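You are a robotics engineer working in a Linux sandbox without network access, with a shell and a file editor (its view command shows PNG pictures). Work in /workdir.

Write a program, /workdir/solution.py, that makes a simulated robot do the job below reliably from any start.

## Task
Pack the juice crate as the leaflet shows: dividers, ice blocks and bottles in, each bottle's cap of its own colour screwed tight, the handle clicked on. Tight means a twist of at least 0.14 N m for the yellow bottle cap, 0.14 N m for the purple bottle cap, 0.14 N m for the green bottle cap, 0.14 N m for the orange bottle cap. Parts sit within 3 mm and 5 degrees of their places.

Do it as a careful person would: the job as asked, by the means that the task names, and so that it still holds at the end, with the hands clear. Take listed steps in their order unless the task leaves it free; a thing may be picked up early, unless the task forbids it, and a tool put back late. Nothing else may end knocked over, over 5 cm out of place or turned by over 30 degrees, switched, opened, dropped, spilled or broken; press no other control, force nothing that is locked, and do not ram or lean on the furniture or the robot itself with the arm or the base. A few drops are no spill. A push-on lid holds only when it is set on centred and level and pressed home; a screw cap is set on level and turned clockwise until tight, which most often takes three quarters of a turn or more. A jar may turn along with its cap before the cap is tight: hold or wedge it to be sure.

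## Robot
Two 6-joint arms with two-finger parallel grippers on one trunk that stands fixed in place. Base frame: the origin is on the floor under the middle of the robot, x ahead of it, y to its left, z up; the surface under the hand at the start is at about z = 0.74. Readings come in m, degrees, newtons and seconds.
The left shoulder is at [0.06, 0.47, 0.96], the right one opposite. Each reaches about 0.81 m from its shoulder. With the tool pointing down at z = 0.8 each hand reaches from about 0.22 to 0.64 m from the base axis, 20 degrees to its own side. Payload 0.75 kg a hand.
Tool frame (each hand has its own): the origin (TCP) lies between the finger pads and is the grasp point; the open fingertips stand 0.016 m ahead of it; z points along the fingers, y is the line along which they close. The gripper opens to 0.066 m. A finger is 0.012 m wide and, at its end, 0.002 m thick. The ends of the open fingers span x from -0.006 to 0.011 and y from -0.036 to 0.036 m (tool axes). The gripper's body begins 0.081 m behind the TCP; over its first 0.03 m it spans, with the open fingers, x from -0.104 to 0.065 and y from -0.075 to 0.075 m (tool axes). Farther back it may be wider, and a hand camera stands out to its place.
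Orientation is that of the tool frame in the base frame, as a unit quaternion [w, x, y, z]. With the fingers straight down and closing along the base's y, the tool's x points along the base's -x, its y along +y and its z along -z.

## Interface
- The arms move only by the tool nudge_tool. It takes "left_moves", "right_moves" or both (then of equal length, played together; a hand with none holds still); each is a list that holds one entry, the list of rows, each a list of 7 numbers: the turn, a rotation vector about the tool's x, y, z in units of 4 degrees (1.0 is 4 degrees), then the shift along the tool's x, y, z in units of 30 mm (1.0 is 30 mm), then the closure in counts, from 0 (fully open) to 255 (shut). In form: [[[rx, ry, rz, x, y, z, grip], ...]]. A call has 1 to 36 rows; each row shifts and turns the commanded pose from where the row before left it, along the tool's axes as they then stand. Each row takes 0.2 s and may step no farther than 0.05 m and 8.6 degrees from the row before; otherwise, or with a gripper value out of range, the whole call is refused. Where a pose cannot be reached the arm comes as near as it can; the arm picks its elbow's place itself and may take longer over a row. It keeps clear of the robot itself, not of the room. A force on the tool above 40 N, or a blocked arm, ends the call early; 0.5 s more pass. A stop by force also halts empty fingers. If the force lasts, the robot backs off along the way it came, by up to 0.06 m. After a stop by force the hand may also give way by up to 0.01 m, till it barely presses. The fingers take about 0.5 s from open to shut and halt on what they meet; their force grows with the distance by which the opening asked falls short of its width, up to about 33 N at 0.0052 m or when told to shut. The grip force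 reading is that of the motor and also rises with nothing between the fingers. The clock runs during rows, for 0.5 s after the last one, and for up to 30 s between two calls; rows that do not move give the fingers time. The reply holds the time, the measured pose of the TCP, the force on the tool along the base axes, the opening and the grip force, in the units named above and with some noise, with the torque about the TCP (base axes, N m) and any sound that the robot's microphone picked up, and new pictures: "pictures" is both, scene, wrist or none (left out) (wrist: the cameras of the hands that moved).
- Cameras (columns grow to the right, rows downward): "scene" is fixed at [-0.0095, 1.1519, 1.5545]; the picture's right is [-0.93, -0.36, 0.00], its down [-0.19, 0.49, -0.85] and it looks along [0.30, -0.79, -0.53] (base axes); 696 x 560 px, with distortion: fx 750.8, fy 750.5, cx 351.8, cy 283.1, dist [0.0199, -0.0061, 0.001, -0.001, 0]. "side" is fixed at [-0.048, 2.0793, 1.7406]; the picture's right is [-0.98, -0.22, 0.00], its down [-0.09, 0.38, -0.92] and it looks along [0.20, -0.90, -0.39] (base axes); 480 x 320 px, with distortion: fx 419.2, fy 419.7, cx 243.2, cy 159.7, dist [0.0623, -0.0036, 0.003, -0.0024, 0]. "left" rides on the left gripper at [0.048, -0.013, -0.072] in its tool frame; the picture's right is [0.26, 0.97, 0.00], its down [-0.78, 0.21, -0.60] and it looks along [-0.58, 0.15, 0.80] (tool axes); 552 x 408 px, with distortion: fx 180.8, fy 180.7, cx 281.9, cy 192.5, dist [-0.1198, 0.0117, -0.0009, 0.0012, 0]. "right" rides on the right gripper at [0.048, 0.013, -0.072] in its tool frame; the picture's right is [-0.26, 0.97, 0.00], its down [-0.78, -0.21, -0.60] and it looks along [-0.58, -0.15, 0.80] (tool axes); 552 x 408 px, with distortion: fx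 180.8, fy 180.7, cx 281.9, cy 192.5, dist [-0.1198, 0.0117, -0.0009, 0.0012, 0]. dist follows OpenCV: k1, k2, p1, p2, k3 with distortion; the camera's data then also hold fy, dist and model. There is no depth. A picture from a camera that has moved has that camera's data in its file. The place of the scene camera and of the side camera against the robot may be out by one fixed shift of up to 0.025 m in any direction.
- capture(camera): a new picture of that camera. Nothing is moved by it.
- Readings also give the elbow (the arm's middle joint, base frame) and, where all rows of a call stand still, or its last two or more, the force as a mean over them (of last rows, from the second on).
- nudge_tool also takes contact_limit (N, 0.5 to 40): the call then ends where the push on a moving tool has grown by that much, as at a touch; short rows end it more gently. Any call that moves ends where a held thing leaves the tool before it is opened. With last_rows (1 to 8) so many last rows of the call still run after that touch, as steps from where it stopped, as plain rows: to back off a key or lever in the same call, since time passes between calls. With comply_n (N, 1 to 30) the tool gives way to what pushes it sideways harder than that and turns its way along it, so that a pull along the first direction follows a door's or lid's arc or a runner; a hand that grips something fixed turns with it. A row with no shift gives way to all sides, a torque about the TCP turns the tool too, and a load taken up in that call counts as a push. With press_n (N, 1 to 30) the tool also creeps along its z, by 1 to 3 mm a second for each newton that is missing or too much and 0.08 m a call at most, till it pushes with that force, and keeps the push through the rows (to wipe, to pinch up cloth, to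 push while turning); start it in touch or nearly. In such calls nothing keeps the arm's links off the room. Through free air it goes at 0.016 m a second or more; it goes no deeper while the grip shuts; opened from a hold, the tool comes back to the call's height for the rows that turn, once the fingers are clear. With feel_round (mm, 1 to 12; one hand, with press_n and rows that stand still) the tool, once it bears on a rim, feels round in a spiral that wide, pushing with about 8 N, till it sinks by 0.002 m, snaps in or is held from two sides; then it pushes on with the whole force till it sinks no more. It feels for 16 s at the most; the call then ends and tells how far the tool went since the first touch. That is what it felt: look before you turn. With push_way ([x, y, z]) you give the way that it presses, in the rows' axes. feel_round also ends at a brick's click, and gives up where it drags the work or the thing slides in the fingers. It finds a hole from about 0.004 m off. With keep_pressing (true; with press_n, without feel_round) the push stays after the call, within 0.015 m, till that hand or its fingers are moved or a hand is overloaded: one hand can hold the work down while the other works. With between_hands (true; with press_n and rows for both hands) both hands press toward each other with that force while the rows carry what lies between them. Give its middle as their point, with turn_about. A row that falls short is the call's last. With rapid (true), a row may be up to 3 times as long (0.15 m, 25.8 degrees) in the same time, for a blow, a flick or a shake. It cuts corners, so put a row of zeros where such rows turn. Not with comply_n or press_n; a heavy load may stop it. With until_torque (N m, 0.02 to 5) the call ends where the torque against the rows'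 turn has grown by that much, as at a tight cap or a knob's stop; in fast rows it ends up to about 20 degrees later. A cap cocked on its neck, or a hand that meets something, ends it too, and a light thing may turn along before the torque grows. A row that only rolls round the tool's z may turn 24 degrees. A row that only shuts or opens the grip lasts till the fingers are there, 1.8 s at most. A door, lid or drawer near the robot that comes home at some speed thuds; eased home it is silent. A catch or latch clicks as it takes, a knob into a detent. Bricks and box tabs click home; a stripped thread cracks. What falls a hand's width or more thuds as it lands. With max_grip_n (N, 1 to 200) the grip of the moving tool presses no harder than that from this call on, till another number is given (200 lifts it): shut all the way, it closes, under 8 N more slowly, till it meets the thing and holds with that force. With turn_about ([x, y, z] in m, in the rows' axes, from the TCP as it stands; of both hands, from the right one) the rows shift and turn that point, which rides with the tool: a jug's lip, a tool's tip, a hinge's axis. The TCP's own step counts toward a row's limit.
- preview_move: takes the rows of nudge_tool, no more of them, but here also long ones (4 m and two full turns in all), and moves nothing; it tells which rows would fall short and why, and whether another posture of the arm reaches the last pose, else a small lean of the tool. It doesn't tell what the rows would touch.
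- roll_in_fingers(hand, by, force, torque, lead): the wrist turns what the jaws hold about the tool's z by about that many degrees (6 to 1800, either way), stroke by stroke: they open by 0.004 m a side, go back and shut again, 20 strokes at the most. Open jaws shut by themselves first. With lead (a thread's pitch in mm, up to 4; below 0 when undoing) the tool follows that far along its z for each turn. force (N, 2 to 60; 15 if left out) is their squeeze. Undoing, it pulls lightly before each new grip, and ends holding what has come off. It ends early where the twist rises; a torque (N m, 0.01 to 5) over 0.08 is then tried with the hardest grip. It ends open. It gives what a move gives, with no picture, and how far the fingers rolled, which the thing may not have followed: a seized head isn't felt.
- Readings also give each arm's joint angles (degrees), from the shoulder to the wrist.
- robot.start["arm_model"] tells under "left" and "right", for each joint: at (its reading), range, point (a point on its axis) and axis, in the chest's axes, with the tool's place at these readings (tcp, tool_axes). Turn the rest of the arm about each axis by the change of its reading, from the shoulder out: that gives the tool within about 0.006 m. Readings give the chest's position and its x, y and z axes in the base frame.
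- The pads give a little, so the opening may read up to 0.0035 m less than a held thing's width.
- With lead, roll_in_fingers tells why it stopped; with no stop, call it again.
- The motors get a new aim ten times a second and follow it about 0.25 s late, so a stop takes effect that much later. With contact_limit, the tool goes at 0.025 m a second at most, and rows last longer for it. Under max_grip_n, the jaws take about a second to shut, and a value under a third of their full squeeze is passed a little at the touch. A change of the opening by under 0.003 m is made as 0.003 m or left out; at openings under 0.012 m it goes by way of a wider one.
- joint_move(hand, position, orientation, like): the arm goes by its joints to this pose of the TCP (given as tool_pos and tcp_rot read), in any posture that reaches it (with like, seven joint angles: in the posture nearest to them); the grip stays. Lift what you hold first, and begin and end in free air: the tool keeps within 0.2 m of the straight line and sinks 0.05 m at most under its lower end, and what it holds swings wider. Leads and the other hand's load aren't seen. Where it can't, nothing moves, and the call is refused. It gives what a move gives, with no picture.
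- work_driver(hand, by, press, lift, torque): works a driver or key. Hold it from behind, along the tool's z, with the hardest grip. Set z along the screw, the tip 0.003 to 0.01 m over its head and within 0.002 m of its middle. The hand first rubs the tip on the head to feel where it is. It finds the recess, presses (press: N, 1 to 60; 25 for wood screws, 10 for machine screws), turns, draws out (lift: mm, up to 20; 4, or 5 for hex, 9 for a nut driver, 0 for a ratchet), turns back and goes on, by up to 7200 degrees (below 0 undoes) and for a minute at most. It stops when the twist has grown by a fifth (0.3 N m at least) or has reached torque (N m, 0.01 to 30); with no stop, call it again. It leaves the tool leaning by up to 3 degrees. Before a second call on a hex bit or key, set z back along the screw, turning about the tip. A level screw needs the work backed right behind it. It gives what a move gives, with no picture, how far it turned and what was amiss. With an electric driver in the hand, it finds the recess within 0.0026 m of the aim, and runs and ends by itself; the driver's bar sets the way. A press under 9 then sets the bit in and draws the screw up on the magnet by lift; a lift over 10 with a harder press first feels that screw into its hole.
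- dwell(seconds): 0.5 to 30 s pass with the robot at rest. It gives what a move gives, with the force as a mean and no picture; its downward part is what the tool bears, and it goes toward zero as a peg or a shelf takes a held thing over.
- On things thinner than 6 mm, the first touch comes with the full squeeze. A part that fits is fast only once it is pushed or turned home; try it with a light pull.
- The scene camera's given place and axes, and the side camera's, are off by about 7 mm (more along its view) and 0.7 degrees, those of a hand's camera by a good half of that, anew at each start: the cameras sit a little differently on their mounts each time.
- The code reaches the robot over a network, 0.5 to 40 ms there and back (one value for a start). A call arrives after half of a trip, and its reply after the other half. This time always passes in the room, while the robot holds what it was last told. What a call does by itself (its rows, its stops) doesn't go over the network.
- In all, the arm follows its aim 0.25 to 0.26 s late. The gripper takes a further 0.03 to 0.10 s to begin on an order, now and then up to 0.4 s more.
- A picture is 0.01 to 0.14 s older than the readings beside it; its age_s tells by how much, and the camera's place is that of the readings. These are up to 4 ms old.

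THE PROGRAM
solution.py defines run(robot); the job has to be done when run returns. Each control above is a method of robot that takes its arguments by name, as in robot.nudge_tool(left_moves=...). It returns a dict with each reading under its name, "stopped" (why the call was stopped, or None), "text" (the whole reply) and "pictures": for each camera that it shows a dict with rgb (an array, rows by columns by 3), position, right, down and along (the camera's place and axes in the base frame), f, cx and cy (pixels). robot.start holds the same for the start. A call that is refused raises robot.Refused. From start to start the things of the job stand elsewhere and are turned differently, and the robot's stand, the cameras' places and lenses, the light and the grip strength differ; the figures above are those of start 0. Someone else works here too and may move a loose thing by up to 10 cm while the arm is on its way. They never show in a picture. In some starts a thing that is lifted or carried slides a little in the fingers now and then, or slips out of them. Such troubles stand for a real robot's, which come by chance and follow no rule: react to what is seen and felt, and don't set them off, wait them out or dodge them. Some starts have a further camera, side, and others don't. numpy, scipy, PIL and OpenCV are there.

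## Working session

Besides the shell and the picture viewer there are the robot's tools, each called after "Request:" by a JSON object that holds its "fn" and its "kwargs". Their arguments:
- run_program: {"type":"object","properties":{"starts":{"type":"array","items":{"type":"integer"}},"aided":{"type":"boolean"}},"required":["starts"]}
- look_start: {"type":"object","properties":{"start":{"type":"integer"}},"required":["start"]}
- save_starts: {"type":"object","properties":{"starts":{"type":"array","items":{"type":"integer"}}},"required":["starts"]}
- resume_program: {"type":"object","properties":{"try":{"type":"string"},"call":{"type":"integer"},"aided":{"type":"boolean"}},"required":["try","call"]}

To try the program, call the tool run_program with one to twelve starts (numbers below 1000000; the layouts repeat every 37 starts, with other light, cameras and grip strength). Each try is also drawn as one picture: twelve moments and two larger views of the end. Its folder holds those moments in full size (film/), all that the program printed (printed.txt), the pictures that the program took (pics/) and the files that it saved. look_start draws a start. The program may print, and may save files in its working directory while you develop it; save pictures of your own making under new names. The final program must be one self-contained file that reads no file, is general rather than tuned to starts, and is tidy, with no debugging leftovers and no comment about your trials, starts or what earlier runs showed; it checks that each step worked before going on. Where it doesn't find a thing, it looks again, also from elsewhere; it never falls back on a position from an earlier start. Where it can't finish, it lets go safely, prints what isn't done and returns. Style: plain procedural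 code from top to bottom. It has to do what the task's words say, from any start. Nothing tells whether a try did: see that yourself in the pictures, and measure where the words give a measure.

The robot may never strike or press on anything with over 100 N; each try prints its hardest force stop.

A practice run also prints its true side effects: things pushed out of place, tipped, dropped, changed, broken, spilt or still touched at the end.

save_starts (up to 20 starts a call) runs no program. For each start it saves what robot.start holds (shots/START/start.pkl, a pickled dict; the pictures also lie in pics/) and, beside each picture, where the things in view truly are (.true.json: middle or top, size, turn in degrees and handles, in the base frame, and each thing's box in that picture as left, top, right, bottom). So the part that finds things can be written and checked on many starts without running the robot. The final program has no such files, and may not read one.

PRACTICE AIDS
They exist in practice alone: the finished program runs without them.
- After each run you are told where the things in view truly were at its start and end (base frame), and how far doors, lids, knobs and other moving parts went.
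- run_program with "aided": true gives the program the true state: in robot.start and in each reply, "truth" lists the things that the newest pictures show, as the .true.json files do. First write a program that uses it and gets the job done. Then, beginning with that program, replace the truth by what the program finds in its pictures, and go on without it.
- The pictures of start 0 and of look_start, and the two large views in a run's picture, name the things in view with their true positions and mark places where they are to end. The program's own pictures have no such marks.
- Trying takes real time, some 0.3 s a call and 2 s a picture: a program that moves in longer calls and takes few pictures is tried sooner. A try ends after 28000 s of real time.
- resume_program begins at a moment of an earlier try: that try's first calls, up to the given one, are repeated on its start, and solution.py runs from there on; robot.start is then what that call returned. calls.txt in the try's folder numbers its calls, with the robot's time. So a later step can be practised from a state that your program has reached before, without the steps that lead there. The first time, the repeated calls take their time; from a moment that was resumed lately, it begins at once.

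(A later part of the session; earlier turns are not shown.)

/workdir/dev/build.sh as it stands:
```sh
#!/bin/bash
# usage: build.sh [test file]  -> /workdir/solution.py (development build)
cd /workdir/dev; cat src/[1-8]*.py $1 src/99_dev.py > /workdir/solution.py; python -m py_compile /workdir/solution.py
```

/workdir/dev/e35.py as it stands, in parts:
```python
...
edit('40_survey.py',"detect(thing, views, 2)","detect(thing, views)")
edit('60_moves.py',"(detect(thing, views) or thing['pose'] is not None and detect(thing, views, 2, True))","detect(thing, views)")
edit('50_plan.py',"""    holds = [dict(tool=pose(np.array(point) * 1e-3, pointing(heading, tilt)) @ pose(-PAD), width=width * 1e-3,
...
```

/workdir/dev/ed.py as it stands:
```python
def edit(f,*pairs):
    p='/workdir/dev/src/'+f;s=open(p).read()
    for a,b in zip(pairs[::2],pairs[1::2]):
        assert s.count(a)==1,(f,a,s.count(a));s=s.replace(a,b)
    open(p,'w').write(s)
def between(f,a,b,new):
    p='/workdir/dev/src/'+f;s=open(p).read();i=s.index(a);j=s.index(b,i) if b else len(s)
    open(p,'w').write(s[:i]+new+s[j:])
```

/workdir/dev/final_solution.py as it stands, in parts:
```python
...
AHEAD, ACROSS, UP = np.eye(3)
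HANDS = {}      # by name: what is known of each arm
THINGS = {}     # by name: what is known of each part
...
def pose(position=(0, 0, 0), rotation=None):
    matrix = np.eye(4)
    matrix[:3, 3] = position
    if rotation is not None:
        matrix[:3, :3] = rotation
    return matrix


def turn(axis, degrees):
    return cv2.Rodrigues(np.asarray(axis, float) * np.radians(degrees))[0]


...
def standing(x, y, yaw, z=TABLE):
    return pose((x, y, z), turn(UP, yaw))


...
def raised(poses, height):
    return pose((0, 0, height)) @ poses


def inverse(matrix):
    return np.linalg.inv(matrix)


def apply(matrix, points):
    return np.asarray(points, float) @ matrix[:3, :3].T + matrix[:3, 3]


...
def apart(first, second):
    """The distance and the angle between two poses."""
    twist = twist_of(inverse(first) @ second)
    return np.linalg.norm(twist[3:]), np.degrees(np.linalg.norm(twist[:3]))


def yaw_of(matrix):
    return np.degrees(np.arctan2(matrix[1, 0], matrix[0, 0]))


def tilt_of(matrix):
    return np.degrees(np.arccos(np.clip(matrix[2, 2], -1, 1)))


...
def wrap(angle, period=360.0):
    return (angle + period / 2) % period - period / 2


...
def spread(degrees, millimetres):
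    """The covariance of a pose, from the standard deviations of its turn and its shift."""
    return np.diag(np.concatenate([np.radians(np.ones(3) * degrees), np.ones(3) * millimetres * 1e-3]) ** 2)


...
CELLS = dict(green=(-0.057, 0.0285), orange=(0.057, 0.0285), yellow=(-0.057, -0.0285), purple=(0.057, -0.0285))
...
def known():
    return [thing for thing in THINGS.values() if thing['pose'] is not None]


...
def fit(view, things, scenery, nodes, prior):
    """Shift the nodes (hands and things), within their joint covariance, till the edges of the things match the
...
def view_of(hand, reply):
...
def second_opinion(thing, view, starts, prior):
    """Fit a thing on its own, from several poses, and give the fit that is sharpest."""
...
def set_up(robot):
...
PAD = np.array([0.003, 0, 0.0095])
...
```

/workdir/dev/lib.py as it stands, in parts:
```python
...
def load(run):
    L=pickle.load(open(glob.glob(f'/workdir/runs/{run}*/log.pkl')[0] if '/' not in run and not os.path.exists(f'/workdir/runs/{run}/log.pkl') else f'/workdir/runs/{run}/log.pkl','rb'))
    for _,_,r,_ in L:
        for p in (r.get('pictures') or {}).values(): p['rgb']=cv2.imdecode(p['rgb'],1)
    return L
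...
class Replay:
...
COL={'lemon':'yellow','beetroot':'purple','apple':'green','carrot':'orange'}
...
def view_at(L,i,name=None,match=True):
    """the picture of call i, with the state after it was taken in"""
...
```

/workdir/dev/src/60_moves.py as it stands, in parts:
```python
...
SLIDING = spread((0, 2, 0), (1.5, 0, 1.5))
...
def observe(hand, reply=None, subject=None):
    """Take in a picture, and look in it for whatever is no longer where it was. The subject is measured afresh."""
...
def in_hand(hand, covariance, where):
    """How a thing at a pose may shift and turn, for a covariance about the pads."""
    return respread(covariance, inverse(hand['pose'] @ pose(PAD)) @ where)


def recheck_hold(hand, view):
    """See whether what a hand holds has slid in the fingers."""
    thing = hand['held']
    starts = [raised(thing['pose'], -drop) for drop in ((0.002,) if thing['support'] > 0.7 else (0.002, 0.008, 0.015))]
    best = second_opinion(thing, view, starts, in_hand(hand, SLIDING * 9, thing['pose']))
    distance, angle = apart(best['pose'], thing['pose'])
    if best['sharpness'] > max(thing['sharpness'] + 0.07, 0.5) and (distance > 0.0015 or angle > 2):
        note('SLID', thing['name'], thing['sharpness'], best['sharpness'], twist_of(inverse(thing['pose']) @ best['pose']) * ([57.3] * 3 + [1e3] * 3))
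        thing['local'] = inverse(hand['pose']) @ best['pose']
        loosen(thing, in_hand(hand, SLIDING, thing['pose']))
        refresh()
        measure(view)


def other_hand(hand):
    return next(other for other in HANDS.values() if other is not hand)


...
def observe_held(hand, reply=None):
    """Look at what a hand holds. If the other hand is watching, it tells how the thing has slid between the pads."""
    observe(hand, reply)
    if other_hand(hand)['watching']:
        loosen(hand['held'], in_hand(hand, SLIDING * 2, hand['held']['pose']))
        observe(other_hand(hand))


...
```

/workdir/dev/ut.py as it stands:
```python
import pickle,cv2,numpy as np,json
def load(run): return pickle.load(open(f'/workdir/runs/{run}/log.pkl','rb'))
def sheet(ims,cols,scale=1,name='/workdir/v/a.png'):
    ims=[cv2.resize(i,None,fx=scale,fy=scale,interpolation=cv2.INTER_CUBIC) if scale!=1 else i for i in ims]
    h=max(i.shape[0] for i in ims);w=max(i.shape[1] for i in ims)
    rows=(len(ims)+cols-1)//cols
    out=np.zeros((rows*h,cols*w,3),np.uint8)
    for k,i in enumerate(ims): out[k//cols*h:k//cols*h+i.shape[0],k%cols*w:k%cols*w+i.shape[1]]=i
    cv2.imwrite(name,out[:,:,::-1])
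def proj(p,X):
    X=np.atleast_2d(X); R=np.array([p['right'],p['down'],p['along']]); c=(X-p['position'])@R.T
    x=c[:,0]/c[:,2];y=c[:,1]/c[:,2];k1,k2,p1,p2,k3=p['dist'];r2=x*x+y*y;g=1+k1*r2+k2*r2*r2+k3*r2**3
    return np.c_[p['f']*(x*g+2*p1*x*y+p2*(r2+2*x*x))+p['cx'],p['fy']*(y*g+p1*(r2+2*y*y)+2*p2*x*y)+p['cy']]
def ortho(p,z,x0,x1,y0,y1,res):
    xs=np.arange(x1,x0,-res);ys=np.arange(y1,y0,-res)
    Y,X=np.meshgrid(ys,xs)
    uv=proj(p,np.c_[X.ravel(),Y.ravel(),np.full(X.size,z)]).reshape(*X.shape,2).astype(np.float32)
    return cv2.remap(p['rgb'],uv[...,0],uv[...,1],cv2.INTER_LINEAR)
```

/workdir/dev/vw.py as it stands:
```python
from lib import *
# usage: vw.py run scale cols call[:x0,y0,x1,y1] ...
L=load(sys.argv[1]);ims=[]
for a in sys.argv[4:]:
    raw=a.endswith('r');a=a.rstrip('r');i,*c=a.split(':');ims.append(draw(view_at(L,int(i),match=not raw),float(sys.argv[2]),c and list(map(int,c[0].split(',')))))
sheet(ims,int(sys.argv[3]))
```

```bash
cd /workdir/dev; awk '$1>=205 && $1<=275' ../runs/028_start68/notes.txt | cut -c1-135 | head -60; sed -n 1,45p src/40_survey.py
```

```text
206 444s line up 1.21 [-0.5 0.4 -0.1 -0.0 -1.2 63.3] 0.369 0.922
208 447s lowered [0.1 -0.1 0.2 0.5 1.2 58.0] [-1.5 -1.2 -1.8] True 0.441
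208 447s line up 1.37 [0.1 -0.1 0.2 0.5 1.2 58.0] 0.441 0.855
213 452s line up 0.939 [-0.3 0.3 0.1 -0.4 -0.8 63.3] 0.431 0.912
215 455s lowered [-0.1 -0.2 0.1 0.6 0.5 57.7] [0.50 -0.50 -0.40] True 0.522
215 455s line up 0.85 [-0.1 -0.2 0.1 0.6 0.5 57.7] 0.522 0.901
219 459s line up 1.92 [-0.5 0.2 -0.4 -0.5 -1.7 64.6] 0.399 0.895
221 462s lowered [-0.1 0.3 -0.2 -1.2 0.2 59.1] [-1.0 0.7 -1.5] True 0.438
221 462s line up 1.32 [-0.1 0.3 -0.2 -1.2 0.2 59.1] 0.438 0.894
227 468s line up 1.3 [0.1 -0.2 0.0 0.8 1.0 63.1] 0.394 0.877
229 471s lowered [0.1 -0.4 0.0 1.1 0.5 57.8] [-0.6 -1.2 -2.0] True 0.347
229 471s line up 1.2 [0.1 -0.4 0.0 1.1 0.5 57.8] 0.347 0.912
232 474s line up 1.91 [-0.2 0.1 -0.0 -0.3 -1.9 65.6] 0.397 0.931
234 477s lowered [-0.2 1.1 -0.5 -3.1 0.1 59.7] [-1.9 -2.5 -1.9] True 0.504
234 477s line up 3.26 [-0.2 1.1 -0.5 -3.1 0.1 59.7] 0.504 0.895
240 482s line up 1.72 [-1.0 -0.0 -0.3 1.0 -1.2 64.6] 0.323 0.882
242 486s lowered [0.7 -0.5 0.4 -0.3 -0.9 58.6] [-0.5 0.0 -1.7] True 0.442
242 486s line up 1.18 [0.7 -0.5 0.4 -0.3 -0.9 58.6] 0.442 0.916
246 490s line up 1.85 [-0.2 0.5 0.1 -1.8 -0.3 61.7] 0.384 0.911
248 493s lowered [0.0 0.3 -0.3 -1.0 0.8 59.0] [-2.0 -2.2 -2.4] True 0.439
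248 493s line up 1.43 [0.0 0.3 -0.3 -1.0 0.8 59.0] 0.439 0.885
252 496s line up 0.417 [-0.6 0.4 0.2 0.2 -0.2 63.9] 0.34 0.901
254 500s lowered [1.0 0.0 0.7 -0.7 1.3 59.0] [-1.6 -3.2 -1.9] True 0.421
254 500s TROUBLE the purple bottle does not go in
257 512s put down purple bottle [3.3 -0.3 3.5] 0.725
259 514s plan purple bottle ('right', np.float64(0.0), 0, [])
260 521s reach purple bottle right support 0.718 28.7 off 0.214 1.84
263 525s down [-0.3 -0.0 -1.2]
264 526s grip 31.1 [-0.16 -0.30 -0.40]
265 528s lifted 0.818 17.5 [-0.7 0.8 1.1 -1.6 -1.2 -0.9]
266 535s line up 1.37 [-0.4 0.1 -0.0 -1.4 -0.0 119.2] 0.627 0.942
269 539s line up 3.6 [-1.9 0.4 -0.0 0.0 -3.6 63.1] 0.642 0.886
273 543s line up 2.73 [-1.1 0.4 0.3 -0.8 -2.5 63.9] 0.767 0.805
274 545s lowered [-1.2 0.8 -0.1 -3.5 -1.4 57.8] [-0.2 0.7 2.2] True 0.71
274 545s watch 4.41 [358.4 53.0 932.1] [-0.58 -0.58 -0.57]

# ---------------------------------------------------------------- the survey

# Places of the left hand (x, y, z, heading, tilt) that show its half of the table; the right hand mirrors them.
LOOKOUTS = ((0.36, 0.14, 1.02, -25, 20), (0.46, 0.2, 1.0, -10, 30), (0.4, 0.25, 1.02, -95, 5),
            (0.44, 0.36, 1.02, -5, 20), (0.42, 0.32, 1.02, 80, 10), (0.3, 0.42, 1.03, -15, 8))


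def lookout(hand, x, y, z, heading, tilt):
    return pose((x, hand['side'] * y, z), pointing(hand['side'] * heading, tilt))


def set_up(robot):
    start = robot.start
    HANDS.clear()
    THINGS.clear()
    WORLD.update(robot=robot, covariance=block_diag(ARM_SPREAD, ARM_SPREAD), depth=np.full(GRID.shape[1], 0.61),
                 snapped=False, effort_allowed=0, failures=[])
    for i, (name, side) in enumerate((('left', 1), ('right', -1))):
        size = len(ARM_SPREAD)
        hand = HANDS[name] = dict(
            name=name, side=side, shoulder=np.add(start['chest position'], start['arm_model'][name]['point'][1]),
            errors=np.zeros(size), slopes=np.zeros((6, size)), columns=slice(i * size, (i + 1) * size),
            lead=np.zeros(6), load=0, opening=OPENING, parent=None, held=None, watching=False)
        hand['joints'] = arm_joints(hand, read_tool(hand, start))
    add_parts()
    take_in(start)


def calibrate_camera(hand, replies):
    hand['tint'] = np.median([find_tint(reply['pictures'][hand['name']]) for reply in replies], 0)
    mounts = sorted((find_mount(hand, reply) for reply in replies), key=lambda found: -found[1])
    best = mounts[0][0]
    hand['mount'] = best @ twisted(np.median([twist_of(inverse(best) @ mount) for mount, _ in mounts[:3]], 0))


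def find_edge(views):
    """The x of the table's front edge: the innermost long, straight change of shade before the parts."""
    xs, ys = np.arange(0.12, 0.36, 0.002), np.arange(-0.45, 0.45, 0.005)
    plan = np.stack(np.meshgrid(xs, ys, [TABLE], indexing='ij'), -1)[:, :, 0]
    steps = []
    for view in views:
        pixels, shown = in_sight(view, plan.reshape(-1, 3))
        shade = np.log(sample(view['hsv'][2], pixels.reshape(*plan.shape[:2], 2)) + 10)
        shade[~shown.reshape(shade.shape)] = np.nan
```

```bash
cd /workdir/dev; awk '($1>=192 && $1<=206) || ($1>=274 && $1<=290)' ../runs/028_start68/notes.txt | cut -c1-125; cat > t31.py <<'E'
from lib import *
L=load(sys.argv[1])
for i in map(int,sys.argv[2:]):
    r=L[i][2];T={x['name']:x for x in r.get('truth',[])}
    if 'juice crate' not in T or 'beetroot juice bottle' not in T: print(i,'no truth');continue
    c,b=T['juice crate'],T['beetroot juice bottle'];C=standing(*c['centre'][:2],c['yaw'])
    st=L[i+1][3]['things'];e=inverse(st['crate']['pose'])@st['purple bottle']['pose']
    print(i,'true mid',np.round(apply(inverse(C),b['centre'])*1e3,1),'yaw',wrap(b['yaw']-c['yaw'],90),'tilt',b['tilt'],'| est mid',np.round(apply(e,(0,0,.06))*1e3,1),'yaw %.1f tilt %.1f'%(wrap(yaw_of(e),90),tilt_of(e)),'crate yaw',c['yaw'],'%.1f'%yaw_of(st['crate']['pose']))
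print(CELLS)
E
python t31.py 028_start68 206 208 215 221 229 234 242 248 254 274; python vw.py 028_start68 1.6 3 208:120,0,440,300 215:120,0,440,300 274:120,0,440,300
```

```text
192 418s lifted 0.658 15.5 [2.7 -1.2 0.5 2.4 5.8 -0.6]
193 425s line up 3.27 [0.8 0.1 -0.1 1.6 2.8 114.1] 0.616 0.891
195 428s line up 4.6 [2.3 -0.5 0.1 0.7 4.5 63.3] 0.682 0.819
199 432s line up 1.26 [0.8 -0.1 0.2 0.3 1.1 64.8] 0.718 0.784
200 434s lowered [0.1 -0.4 0.1 1.6 0.6 58.1] [-0.50 0.10 0.90] True 0.721
200 434s watch 4.9 [335.2 72.7 932.1] [-0.41 -0.71 -0.57]
203 441s line up 2.42 [0.1 0.4 0.0 -2.3 -0.8 59.3] 0.502 0.934
206 444s line up 1.21 [-0.5 0.4 -0.1 -0.0 -1.2 63.3] 0.369 0.922
274 545s lowered [-1.2 0.8 -0.1 -3.5 -1.4 57.8] [-0.2 0.7 2.2] True 0.71
274 545s watch 4.41 [358.4 53.0 932.1] [-0.58 -0.58 -0.57]
277 553s line up 6.97 [3.2 -1.3 0.3 2.7 6.3 57.9] 0.845 0.913
281 556s line up 0.753 [0.1 -0.3 0.4 0.3 -0.4 62.2] 0.849 0.943
283 562s lowered [-0.9 0.4 -0.4 -0.8 -3.4 0.4] [-0.20 0.00 -0.90] True 0.801
286 566s PACKED purple bottle [-0.2 0.3 -2.2 0.5 -1.8 -0.1] 0.762 38.1
286 566s STEP put the orange bottle in
286 566s plan orange bottle ('right', np.float64(0.1), 0, [])
288 577s reach orange bottle right support 0.934 31.1 off 0.845 0.896
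206 true mid [ 57.3 -24.1 131. ] yaw 2.0 tilt 7 | est mid [ 56.6 -27.9 131.3] yaw -0.1 tilt 0.7 crate yaw -95.0 -94.6
208 true mid [ 57.5 -26.1 125. ] yaw 2.0 tilt 7 | est mid [ 56.6 -29.6 126. ] yaw 0.2 tilt 0.1 crate yaw -95.0 -94.6
215 true mid [ 57.5 -26.1 125. ] yaw 1.0 tilt 7 | est mid [ 56.6 -29.2 125.7] yaw 0.1 tilt 0.3 crate yaw -95.0 -94.6
221 true mid [ 58.5 -26.  126. ] yaw 1.0 tilt 7 | est mid [ 57.9 -28.9 127.1] yaw -0.2 tilt 0.3 crate yaw -95.0 -94.5
229 true mid [ 57.4 -25.1 125. ] yaw 1.0 tilt 6 | est mid [ 56.3 -28.9 125.8] yaw 0.0 tilt 0.4 crate yaw -95.0 -94.5
234 true mid [ 59.5 -25.9 126. ] yaw 1.0 tilt 7 | est mid [ 58.9 -28.8 127.7] yaw -0.5 tilt 1.2 crate yaw -95.0 -94.5
242 true mid [ 58.3 -24.  126. ] yaw 1.0 tilt 6 | est mid [ 57.8 -26.8 126.6] yaw 0.4 tilt 0.9 crate yaw -95.0 -94.5
248 true mid [ 58.6 -27.  126. ] yaw 0.0 tilt 7 | est mid [ 57.7 -29.3 127. ] yaw -0.3 tilt 0.3 crate yaw -95.0 -94.6
254 true mid [ 58.5 -26.  126. ] yaw 1.0 tilt 6 | est mid [ 57.6 -28.8 127. ] yaw 0.7 tilt 1.0 crate yaw -95.0 -94.5
274 true mid [ 56.3 -24.2 125. ] yaw 1.0 tilt 5 | est mid [ 54.4 -28.7 125.8] yaw -0.1 tilt 1.4 crate yaw -95.0 -94.7
{'green': (-0.057, 0.0285), 'orange': (0.057, 0.0285), 'yellow': (-0.057, -0.0285), 'purple': (0.057, -0.0285)}
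```

View /workdir/v/a.png

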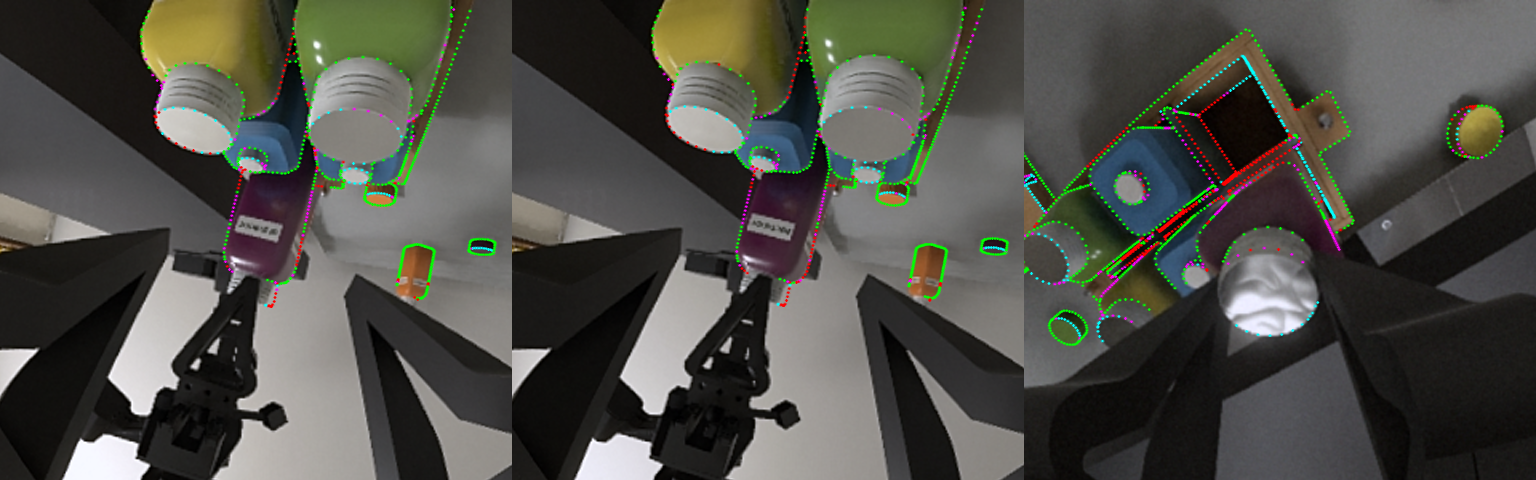

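```bash
cd /workdir/dev; cat > t32.py <<'E'
from lib import *
# second opinions from the watching hand
def starts_for(hand,thing):
    pads=hand['pose']@pose(PAD)
    return [pads@pose((0,0,0),turn(ACROSS,a))@inverse(pads)@thing['pose'] for a in (-7,0,7)]
for run in sys.argv[1:]:
    L=load(run);set_up(Replay(L));n=0
    for i in range(2,len(L)-2):
        r=L[i][2]
        if not r.get('pictures'): continue
        name=list(r['pictures'])[0];st=L[i+1][3]
        held=[m for m,s in st['things'].items() if s['parent'] in HANDS and s['parent']!=name]
        if not held: continue
        v=view_at(L,i,match=False);t=THINGS[held[0]];h=other_hand(HANDS[name]);h['width']=r[h['name']+'_width'];v=view_of(HANDS[name],r)
        fit(dict(v,hand=None),[t],known(),[t],spread(1e-3,1e-3));s0=t['sharpness']
        best=second_opinion(t,v,starts_for(h,t),in_hand(h,SLIDING*9,t['pose']));d,a=apart(best['pose'],t['pose']);n+=1
        if best['sharpness']>max(s0+0.07,0.5) and (d>0.0015 or a>2):
            key=dict(purple='beetroot',yellow='lemon',green='apple',orange='carrot').get(t['name'].split()[0]) if t['kind']=='bottle' else t['name'].split()[0]+' bottle cap' if t['kind']=='cap' else t['kind']
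            T=[x for x in r.get('truth',[]) if key in x['name']];T=min(T,key=lambda x:np.linalg.norm(x['centre']-t['pose'][:3,3])) if T else {}
            print(run,i,t['name'],'%.2f->%.2f exp %.0f tilt %.1f->%.1f true %s shift %.1f'%(s0,best['sharpness'],best['expected'],tilt_of(t['pose']),tilt_of(best['pose']),T.get('tilt'),d*1e3))
    print(run,n,'watched')
E
ls ../runs | grep -E "^02[128]" | xargs -P 2 -n 10 python t32.py > /tmp/o.txt; grep -v watched /tmp/o.txt | cut -c1-120 | head -60; grep watched /tmp/o.txt | awk '{s+=$2} END {print s}'
```

```text
028_start68 208 purple bottle 0.28->0.62 exp 28 tilt 0.1->6.5 true 7 shift 9.6
028_start68 215 purple bottle 0.28->0.60 exp 29 tilt 0.3->6.9 true 7 shift 9.6
122
```

```bash
cd /workdir/dev; python - <<'E'
from ed import *
between('60_moves.py','def recheck_hold(hand, view):',"    best = second_opinion(thing, view, starts, in_hand",'''def recheck_hold(hand, view):
    """See whether what a hand holds has slid down in the fingers or, seen from the side, has swung between the pads."""
    thing, pads = hand['held'], hand['pose'] @ pose(PAD)
    if view['hand'] is hand:
        drops = (0.002,) if thing['support'] > 0.7 else (0.002, 0.008, 0.015)
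        starts = [raised(thing['pose'], -drop) for drop in drops]
    else:
        starts = [pads @ pose((0, 0, 0), turn(ACROSS, swing)) @ inverse(pads) @ thing['pose'] for swing in (-7, 0, 7)]
''')
edit('60_moves.py',"        observe(other_hand(hand))\n","        recheck_hold(hand, observe(other_hand(hand)))\n")
E
sed -n 46,97p src/40_survey.py; cat ../runs/023_start28/calls.txt | tail -22 | tr '\n' ';'
```

```text
        steps.append(np.minimum(np.abs(shade[4:] - shade[:-4]), 0.25))
    steps = np.concatenate(steps, 1)
    strength = np.nansum(steps, 1) / (np.isfinite(steps).sum(1) + 20)
    xs = xs[2:-2]
    strength[xs > min([thing['pose'][0, 3] for thing in known()], default=1) - 0.015] = 0
    peaks = (strength > 0.6 * strength.max()) & (strength >= np.roll(strength, 1)) & (strength >= np.roll(strength, -1))
    return xs[peaks].max()


def widen_depth(thing):
    """The table is free of the leaflet up to an x for each y: it is so as far back as a thing stands."""
    points = apply(thing['pose'], outline(thing))
    near = np.abs(GRID[0, :, 1, None] - points[:, 1]) < 0.1
    depths = near * (points[:, 0] + 0.015 - 0.45 * (points[:, 2] - TABLE))
    WORLD['depth'] = np.maximum(WORLD['depth'], depths.max(1))


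def loose_parts():
    return [thing for thing in THINGS.values() if thing['parent'] is None]


def survey():
    """Look over the table with both hands, calibrate them, and find all the parts."""
    views, votes = [], dict.fromkeys(THINGS, 0)
    for hand in HANDS.values():
        replies = [follow(hand, line(hand['pose'], lookout(hand, *place)), True, 1) for place in LOOKOUTS]
        calibrate_camera(hand, [WORLD['robot'].start] + replies[:3])
        for reply in replies:
            hand['joints'], last = arm_joints(hand, read_tool(hand, reply)), hand['joints']
            drift(hand, last)
            view = view_of(hand, reply)
            views.append(view)
            measure(view)
            wanted = [thing for thing in loose_parts() if thing['pose'] is None and thing['kind'] != 'cap']
            if sum(detect(thing, [view]) for thing in wanted):
                measure(view)
            for thing in known():
                votes[thing['name']] += int(seen(thing)) - int(missed(thing))
    for view in views:
        view['camera'] = true_tool(view['hand'], view['joints']) @ view['hand']['mount']
    doubtful = [thing for thing in loose_parts() if votes[thing['name']] < 2]
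    for thing in doubtful:
        thing['local'] = None
    refresh()
    for thing in doubtful:
        if detect(thing, views):
            put(thing, thing['pose'], None, LOOSE)
    ys = [y for thing in known() for y in apply(thing['pose'], outline(thing))[:, 1]]
    WORLD.update(edge=find_edge(views), sides=(min(ys + [-0.4]), max(ys + [0.4])))
    for thing in known():
        widen_depth(thing)

18 58.1 s nudge_tool;19 63.5 s nudge_tool;20 65.8 s nudge_tool;21 67.4 s nudge_tool;22 68.9 s nudge_tool;23 72.7 s nudge_tool;24 78.5 s nudge_tool;25 79.8 s nudge_tool;26 81.3 s nudge_tool;27 82.4 s nudge_tool;28 83.3 s nudge_tool;29 84.2 s nudge_tool;30 85.2 s nudge_tool;31 86.3 s nudge_tool;32 87.6 s nudge_tool;33 90.2 s nudge_tool;34 91.1 s nudge_tool;35 92.6 s nudge_tool;36 95.4 s nudge_tool;37 98.6 s nudge_tool;38 103.8 s nudge_tool;39 107.6 s nudge_tool;
```

```bash
cd /workdir/dev; python - <<'E'
import pickle
S=pickle.load(open('/workdir/shots/28/start.pkl','rb'))
open('test_resume.py','w').write('''
_set_up = set_up
def set_up(robot):
    row = [[[0, 0, 0, 0, 0, 0, 0]]]
    r = robot.nudge_tool(left_moves=row, right_moves=row, pictures='wrist')
    robot.start = dict(r, arm_model=%r); robot.start['chest position'] = %r
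    _set_up(robot)
''' % ({n:{'point':[list(map(float,p)) for p in S['arm_model'][n]['point']]} for n in ('left','right')}, list(map(float,S['chest position']))))
E
./build.sh test_resume.py
```

```text
(no output)
```

Request:
{"fn": "resume_program", "kwargs": {"try": "023_start28", "call": 39, "aided": true}}

```text
start 28: the program ran to its end; ended at 1553 s after 839 calls; force stops 0; side effects: none; picture: runs/029_start28/film.png
truly, at the start (base frame, m): juice crate middle [0.509, 0.019, 0.78], turned -93.0 degrees; short divider middle [0.545, 0.292, 0.775], turned -75.0 degrees; short divider middle [0.586, 0.303, 0.775], turned -75.0 degrees; long divider middle [0.626, 0.313, 0.775], turned -75.0 degrees; ice block middle [0.307, 0.076, 0.792], turned -5.0 degrees; ice block middle [0.466, 0.223, 0.792], turned -108.0 degrees; lemon juice bottle middle [0.413, -0.34, 0.8], turned 58.0 degrees; beetroot juice bottle middle [0.627, -0.031, 0.8], turned -101.0 degrees; apple juice bottle middle [0.504, -0.394, 0.8], turned -149.0 degrees; carrot juice bottle middle [0.351, -0.206, 0.8], turned -7.0 degrees; yellow bottle cap middle [0.39, -0.11, 0.748], turned -35.0 degrees; purple bottle cap middle [0.485, -0.186, 0.748], turned 77.0 degrees; green bottle cap middle [0.341, 0.275, 0.748], turned 172.0 degrees; orange bottle cap middle [0.371, 0.151, 0.748], turned -152.0 degrees; carrying handle middle [0.445, 0.462, 0.804], turned 36.0 degrees; divider rack middle [0.586, 0.303, 0.751], turned -75.0 degrees
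truly, at the end (base frame, m): juice crate middle [0.322, 0.018, 0.78], turned -104.0 degrees; short divider middle [0.329, 0.045, 0.777], turned -14.0 degrees; short divider middle [0.315, -0.01, 0.777], turned -14.0 degrees; long divider middle [0.321, 0.018, 0.777], turned -104.0 degrees; ice block middle [0.296, 0.025, 0.8], turned 76.0 degrees; ice block middle [0.35, 0.011, 0.8], turned -104.0 degrees; lemon juice bottle middle [0.308, 0.082, 0.808], turned 76.0 degrees; beetroot juice bottle middle [0.281, -0.029, 0.808], turned -14.0 degrees; apple juice bottle middle [0.362, 0.066, 0.808], turned 167.0 degrees; carrot juice bottle middle [0.338, -0.043, 0.808], turned -13.0 degrees; yellow bottle cap middle [0.355, -0.225, 0.748], turned 75.0 degrees; purple bottle cap middle [0.485, -0.186, 0.748], turned 77.0 degrees; green bottle cap middle [0.362, 0.066, 0.863], turned 165.0 degrees; orange bottle cap middle [0.336, 0.505, 0.748], turned -152.0 degrees; carrying handle middle [0.445, 0.462, 0.804], turned 36.0 degrees; divider rack middle [0.587, 0.319, 0.751], turned -84.0 degrees
Stopped, as the yellow cap does not go in. Not done: screw the yellow cap tight, screw the purple cap tight, screw the orange cap tight, set the green bottle straight, set the yellow bottle straight, set the purple bottle straight, set the orange bottle straight, click the handle on.
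calls 841 wall 1555
```

```bash
cd /workdir/dev; N=../runs/029_start28/notes.txt; grep -E "HEMMED|TROUBLE|STEP|CAUGHT|SLIPPED" $N | cut -c1-90 | tr '\n' ';' | cut -c1-1500; echo; S=$(grep -n "STEP screw the yellow" $N | cut -d: -f1); sed -n "$S,+42p" $N | cut -c1-125
```

```text
13 154s STEP put the first short divider in;13 154s TROUBLE there is no way to set the yellow cap aside;13 154s HEMMED ['yellow cap'];62 273s TROUBLE the crate is not where it was;87 335s STEP put the second short divider in;108 374s STEP put the long divider in;123 406s STEP push the rack back;123 406s STEP put the first ice block in;139 438s STEP put the second ice block in;160 476s STEP put the green bottle in;176 514s STEP put the yellow bottle in;194 550s STEP put the purple bottle in;208 580s STEP put the orange bottle in;225 610s STEP screw the green cap tight;290 785s STEP screw the yellow cap tight;391 919s TROUBLE the yellow cap does not go in;469 1028s TROUBLE the yellow cap does not come into line;562 1159s TROUBLE the yellow cap does not go in;636 1262s TROUBLE the yellow cap does not come into line;726 1380s TROUBLE the yellow cap does not come into line;832 1531s TROUBLE the yellow cap does not go in;

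290 785s STEP screw the yellow cap tight
290 785s plan yellow cap ('right', np.float64(1.0), 20, [])
292 795s reach yellow cap right support 0.924 34.6 off 1.25 0.101
295 799s down [1.0 2.2 2.1]
297 801s grip 38.5 [-0.03 -0.54 0.69]
298 802s lifted 1 21.9 [0.8 0.4 0.0 -0.1 0.3 2.0]
299 809s line up 1.94 [0.1 0.4 0.4 -0.5 -1.5 34.3] 0.863 0.861
305 815s line up 1.41 [-0.1 -0.1 -0.1 1.4 0.4 15.7] 0.778 0.805
306 818s lowered [-0.1 0.5 -0.3 -1.1 1.1 10.1] [-0.1 -1.6 3.5] True 0.821
306 818s line up 1.62 [-0.1 0.5 -0.3 -1.1 1.1 10.1] 0.821 0.769
312 824s line up 0.592 [0.2 0.2 -0.0 -0.0 0.6 14.7] 0.742 0.811
313 826s lowered [-0.0 0.0 -0.1 1.3 -0.5 10.2] [-1.2 -3.2 -1.5] True 0.716
313 826s line up 1.39 [-0.0 0.0 -0.1 1.3 -0.5 10.2] 0.716 0.75
319 832s line up 0.331 [0.1 0.0 0.4 -0.1 0.2 15.1] 0.779 0.778
320 835s lowered [0.4 0.3 0.2 0.3 0.9 10.0] [-0.8 -2.4 2.7] True 0.778
320 835s watch 5.01 [308.3 231.1 972.7] [-0.00 -0.91 -0.42]
323 841s SLID yellow cap 0.734 0.808 [2.8 1.6 -0.0 -0.2 0.3 -0.6]
323 841s line up 1.42 [2.8 1.7 0.3 -0.3 1.3 9.0] 1 0.865
327 845s line up 1.32 [0.1 0.2 -0.1 -0.4 1.3 15.5] 0.614 0.819
329 848s SLID yellow cap 0.574 0.706 [5.7 3.3 -0.0 -0.0 0.0 -1.6]
329 848s lowered [3.4 2.0 -0.2 2.0 -0.3 8.6] [-1.7 -5.0 -0.5] True 0.87
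329 848s line up 2.12 [3.4 2.0 -0.2 2.0 -0.3 8.6] 0.87 0.836
335 854s SLID yellow cap 0.761 0.897 [-5.6 -3.2 0.0 0.2 -0.3 1.6]
335 854s line up 1.39 [-6.1 -3.5 -0.1 -0.8 0.7 18.4] 1 0.804
337 859s lowered [-0.2 -0.2 0.1 2.3 -1.9 8.8] [-0.20 -0.10 -0.20] True 1
337 859s line up 3.02 [-0.2 -0.2 0.1 2.3 -1.9 8.8] 1 0.869
344 865s SLID yellow cap 0.527 0.705 [-6.0 -3.5 0.0 0.9 -1.6 -2.3]
344 865s line up 3.07 [-5.9 -4.0 0.7 2.2 -1.8 11.4] 0.884 0.834
350 871s line up 0.527 [1.7 1.2 0.1 -0.5 0.2 19.3] 1 0.83
352 875s lowered [4.4 2.4 0.0 -2.5 2.5 11.0] [0.40 -0.20 -0.20] True 1
352 875s line up 3.56 [4.4 2.4 0.0 -2.5 2.5 11.0] 1 0.752
356 879s SLID yellow cap 0.533 0.826 [-6.2 -3.6 0.1 1.6 -2.7 0.5]
356 879s line up 3.77 [-6.9 -4.2 -0.0 2.2 -2.8 11.3] 0.932 0.895
363 886s line up 1.54 [3.0 2.0 -0.0 -0.3 -1.3 18.3] 1 0.873
365 890s lowered [3.4 2.2 -0.1 -2.0 1.1 10.8] [-0.8 -1.4 1.1] True 0.866
365 890s line up 2.36 [3.4 2.2 -0.1 -2.0 1.1 10.8] 0.866 0.731
371 895s line up 1.63 [1.5 0.9 -0.1 -1.1 1.1 16.2] 0.81 0.855
375 899s SLID yellow cap 0.653 0.78 [-5.7 -3.3 0.1 1.0 -1.8 0.7]
375 899s line up 3.56 [-7.0 -4.2 -0.2 2.0 -2.6 11.3] 0.873 0.831
379 904s line up 0.594 [2.7 1.5 -0.2 -0.0 0.6 18.2] 0.97 0.884
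381 908s lowered [4.8 2.6 0.1 -2.7 2.6 10.9] [0.8 1.9 1.8] True 1
381 908s line up 3.83 [4.8 2.6 0.1 -2.7 2.6 10.9] 1 0.822
385 911s SLID yellow cap 0.541 0.7 [-5.4 -3.1 0.1 1.1 -1.9 0.5]
```

```bash
cd /workdir/dev; cat > t33.py <<'E'
from lib import *
L=load(sys.argv[1]);col=sys.argv[2];J={v:k for k,v in COL.items()}[col]
for i in map(int,sys.argv[3:]):
    r=L[i][2];T={x['name']:x for x in r.get('truth',[])}
    b,c=T.get(J+' juice bottle'),T.get(col+' bottle cap')
    if not b or not c: print(i,'no truth');continue
    st=L[i+1][3]['things'];B,C=st[col+' bottle']['pose'],st[col+' cap']['pose'];cr=T['juice crate']
    print(i,'true cap-bottle',(np.array(c['centre'])-b['centre'])*1e3,'tilts',c['tilt'],b['tilt'],'| est',np.round((apply(C,(0,0,.008))-apply(B,(0,0,.06)))*1e3,1),'tilts %.1f %.1f'%(tilt_of(C),tilt_of(B)),'bottle in crate true',np.round(apply(inverse(standing(*cr['centre'][:2],cr['yaw'])),b['centre'])*1e3,1)[:2],'est',np.round(apply(inverse(st['crate']['pose']),apply(B,(0,0,.06)))*1e3,1)[:2],'sup %.2f'%st[col+' bottle']['support'])
E
python t33.py 029_start28 yellow 299 305 306 312 313 319 320 323; S=$(grep -n "^391 " ../runs/029_start28/notes.txt | head -1| cut -d: -f1); sed -n "$S,+14p" ../runs/029_start28/notes.txt | cut -c1-120; python vw.py 029_start28 2.2 3 305:170,60,400,280 306:170,60,400,280 313:170,60,400,280 323:170,60,400,280 329:170,60,400,280 335:170,60,400,280
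```

```text
299 true cap-bottle [-1.  0. 94.] tilts 180 0 | est [-2.2  0.1 95.4] tilts 0.4 0.3 bottle in crate true [-57.7 -28.8] est [-58.6 -28.3] sup 0.86
305 true cap-bottle [ 1. -1. 75.] tilts 179 0 | est [ 0.3 -1.1 76.9] tilts 0.3 0.3 bottle in crate true [-57.7 -28.8] est [-58.6 -28.4] sup 0.81
306 true cap-bottle [ 1.  2. 69.] tilts 180 0 | est [ 0.4  1.3 71.3] tilts 0.4 0.3 bottle in crate true [-57.7 -28.8] est [-58.6 -28.4] sup 0.77
312 true cap-bottle [ 1.  1. 74.] tilts 180 0 | est [ 0.2  0.2 75.9] tilts 0.5 0.3 bottle in crate true [-57.7 -28.8] est [-58.5 -28.4] sup 0.81
313 true cap-bottle [ 0. -1. 70.] tilts 180 0 | est [-0.5 -1.3 71.4] tilts 0.3 0.3 bottle in crate true [-57.7 -28.8] est [-58.5 -28.4] sup 0.75
319 true cap-bottle [ 0.  0. 75.] tilts 180 0 | est [-0.3  0.2 76.3] tilts 0.4 0.3 bottle in crate true [-57.7 -28.8] est [-58.5 -28.5] sup 0.78
320 true cap-bottle [ 1.  0. 68.] tilts 180 0 | est [ 0.5 -0.  71.2] tilts 0.7 0.3 bottle in crate true [-57.7 -28.8] est [-58.6 -28.5] sup 0.80
323 true cap-bottle [ 1.  1. 70.] tilts 180 0 | est [ 0.4  0.4 70.2] tilts 3.5 0.3 bottle in crate true [-57.7 -28.8] est [-58.6 -28.4] sup 0.87
391 919s lowered [4.4 2.7 0.2 -1.5 2.6 11.0] [-1.5 -1.3 -1.1] True 1
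391 919s TROUBLE the yellow cap does not go in
395 933s put down yellow cap [0.25 -0.09 0.38] 0.749
397 936s plan yellow cap ('right', np.float64(0.9), 20, [])
398 939s reach yellow cap right support 0.95 33.7 off 0.578 0.0428
401 943s down [-0.4 1.0 0.3]
402 945s grip 38 [-0.18 0.61 0.52]
403 946s lifted 0.952 21 [0.0 0.3 0.0 0.7 0.2 1.0]
404 952s SLID yellow cap 0.0261 0.759 [0.0 0.7 -0.0 -0.1 0.0 -3.5]
404 952s line up 5.62 [-0.2 -1.1 0.3 5.4 0.9 20.8] 0.988 0.839
411 960s SLID yellow cap 0.509 0.648 [0.0 4.0 -0.0 -0.2 0.0 -0.5]
411 960s line up 0.683 [-0.1 5.0 0.1 -0.6 0.1 16.2] 0.841 0.824
412 963s SLID yellow cap 0.43 0.644 [-0.0 -3.0 0.0 -0.0 0.0 0.2]
412 963s lowered [-0.5 -4.2 0.3 -2.0 -1.7 10.5] [-0.4 -0.6 1.1] True 0.948
412 963s line up 2.74 [-0.5 -4.2 0.3 -2.0 -1.7 10.5] 0.948 0.853
```

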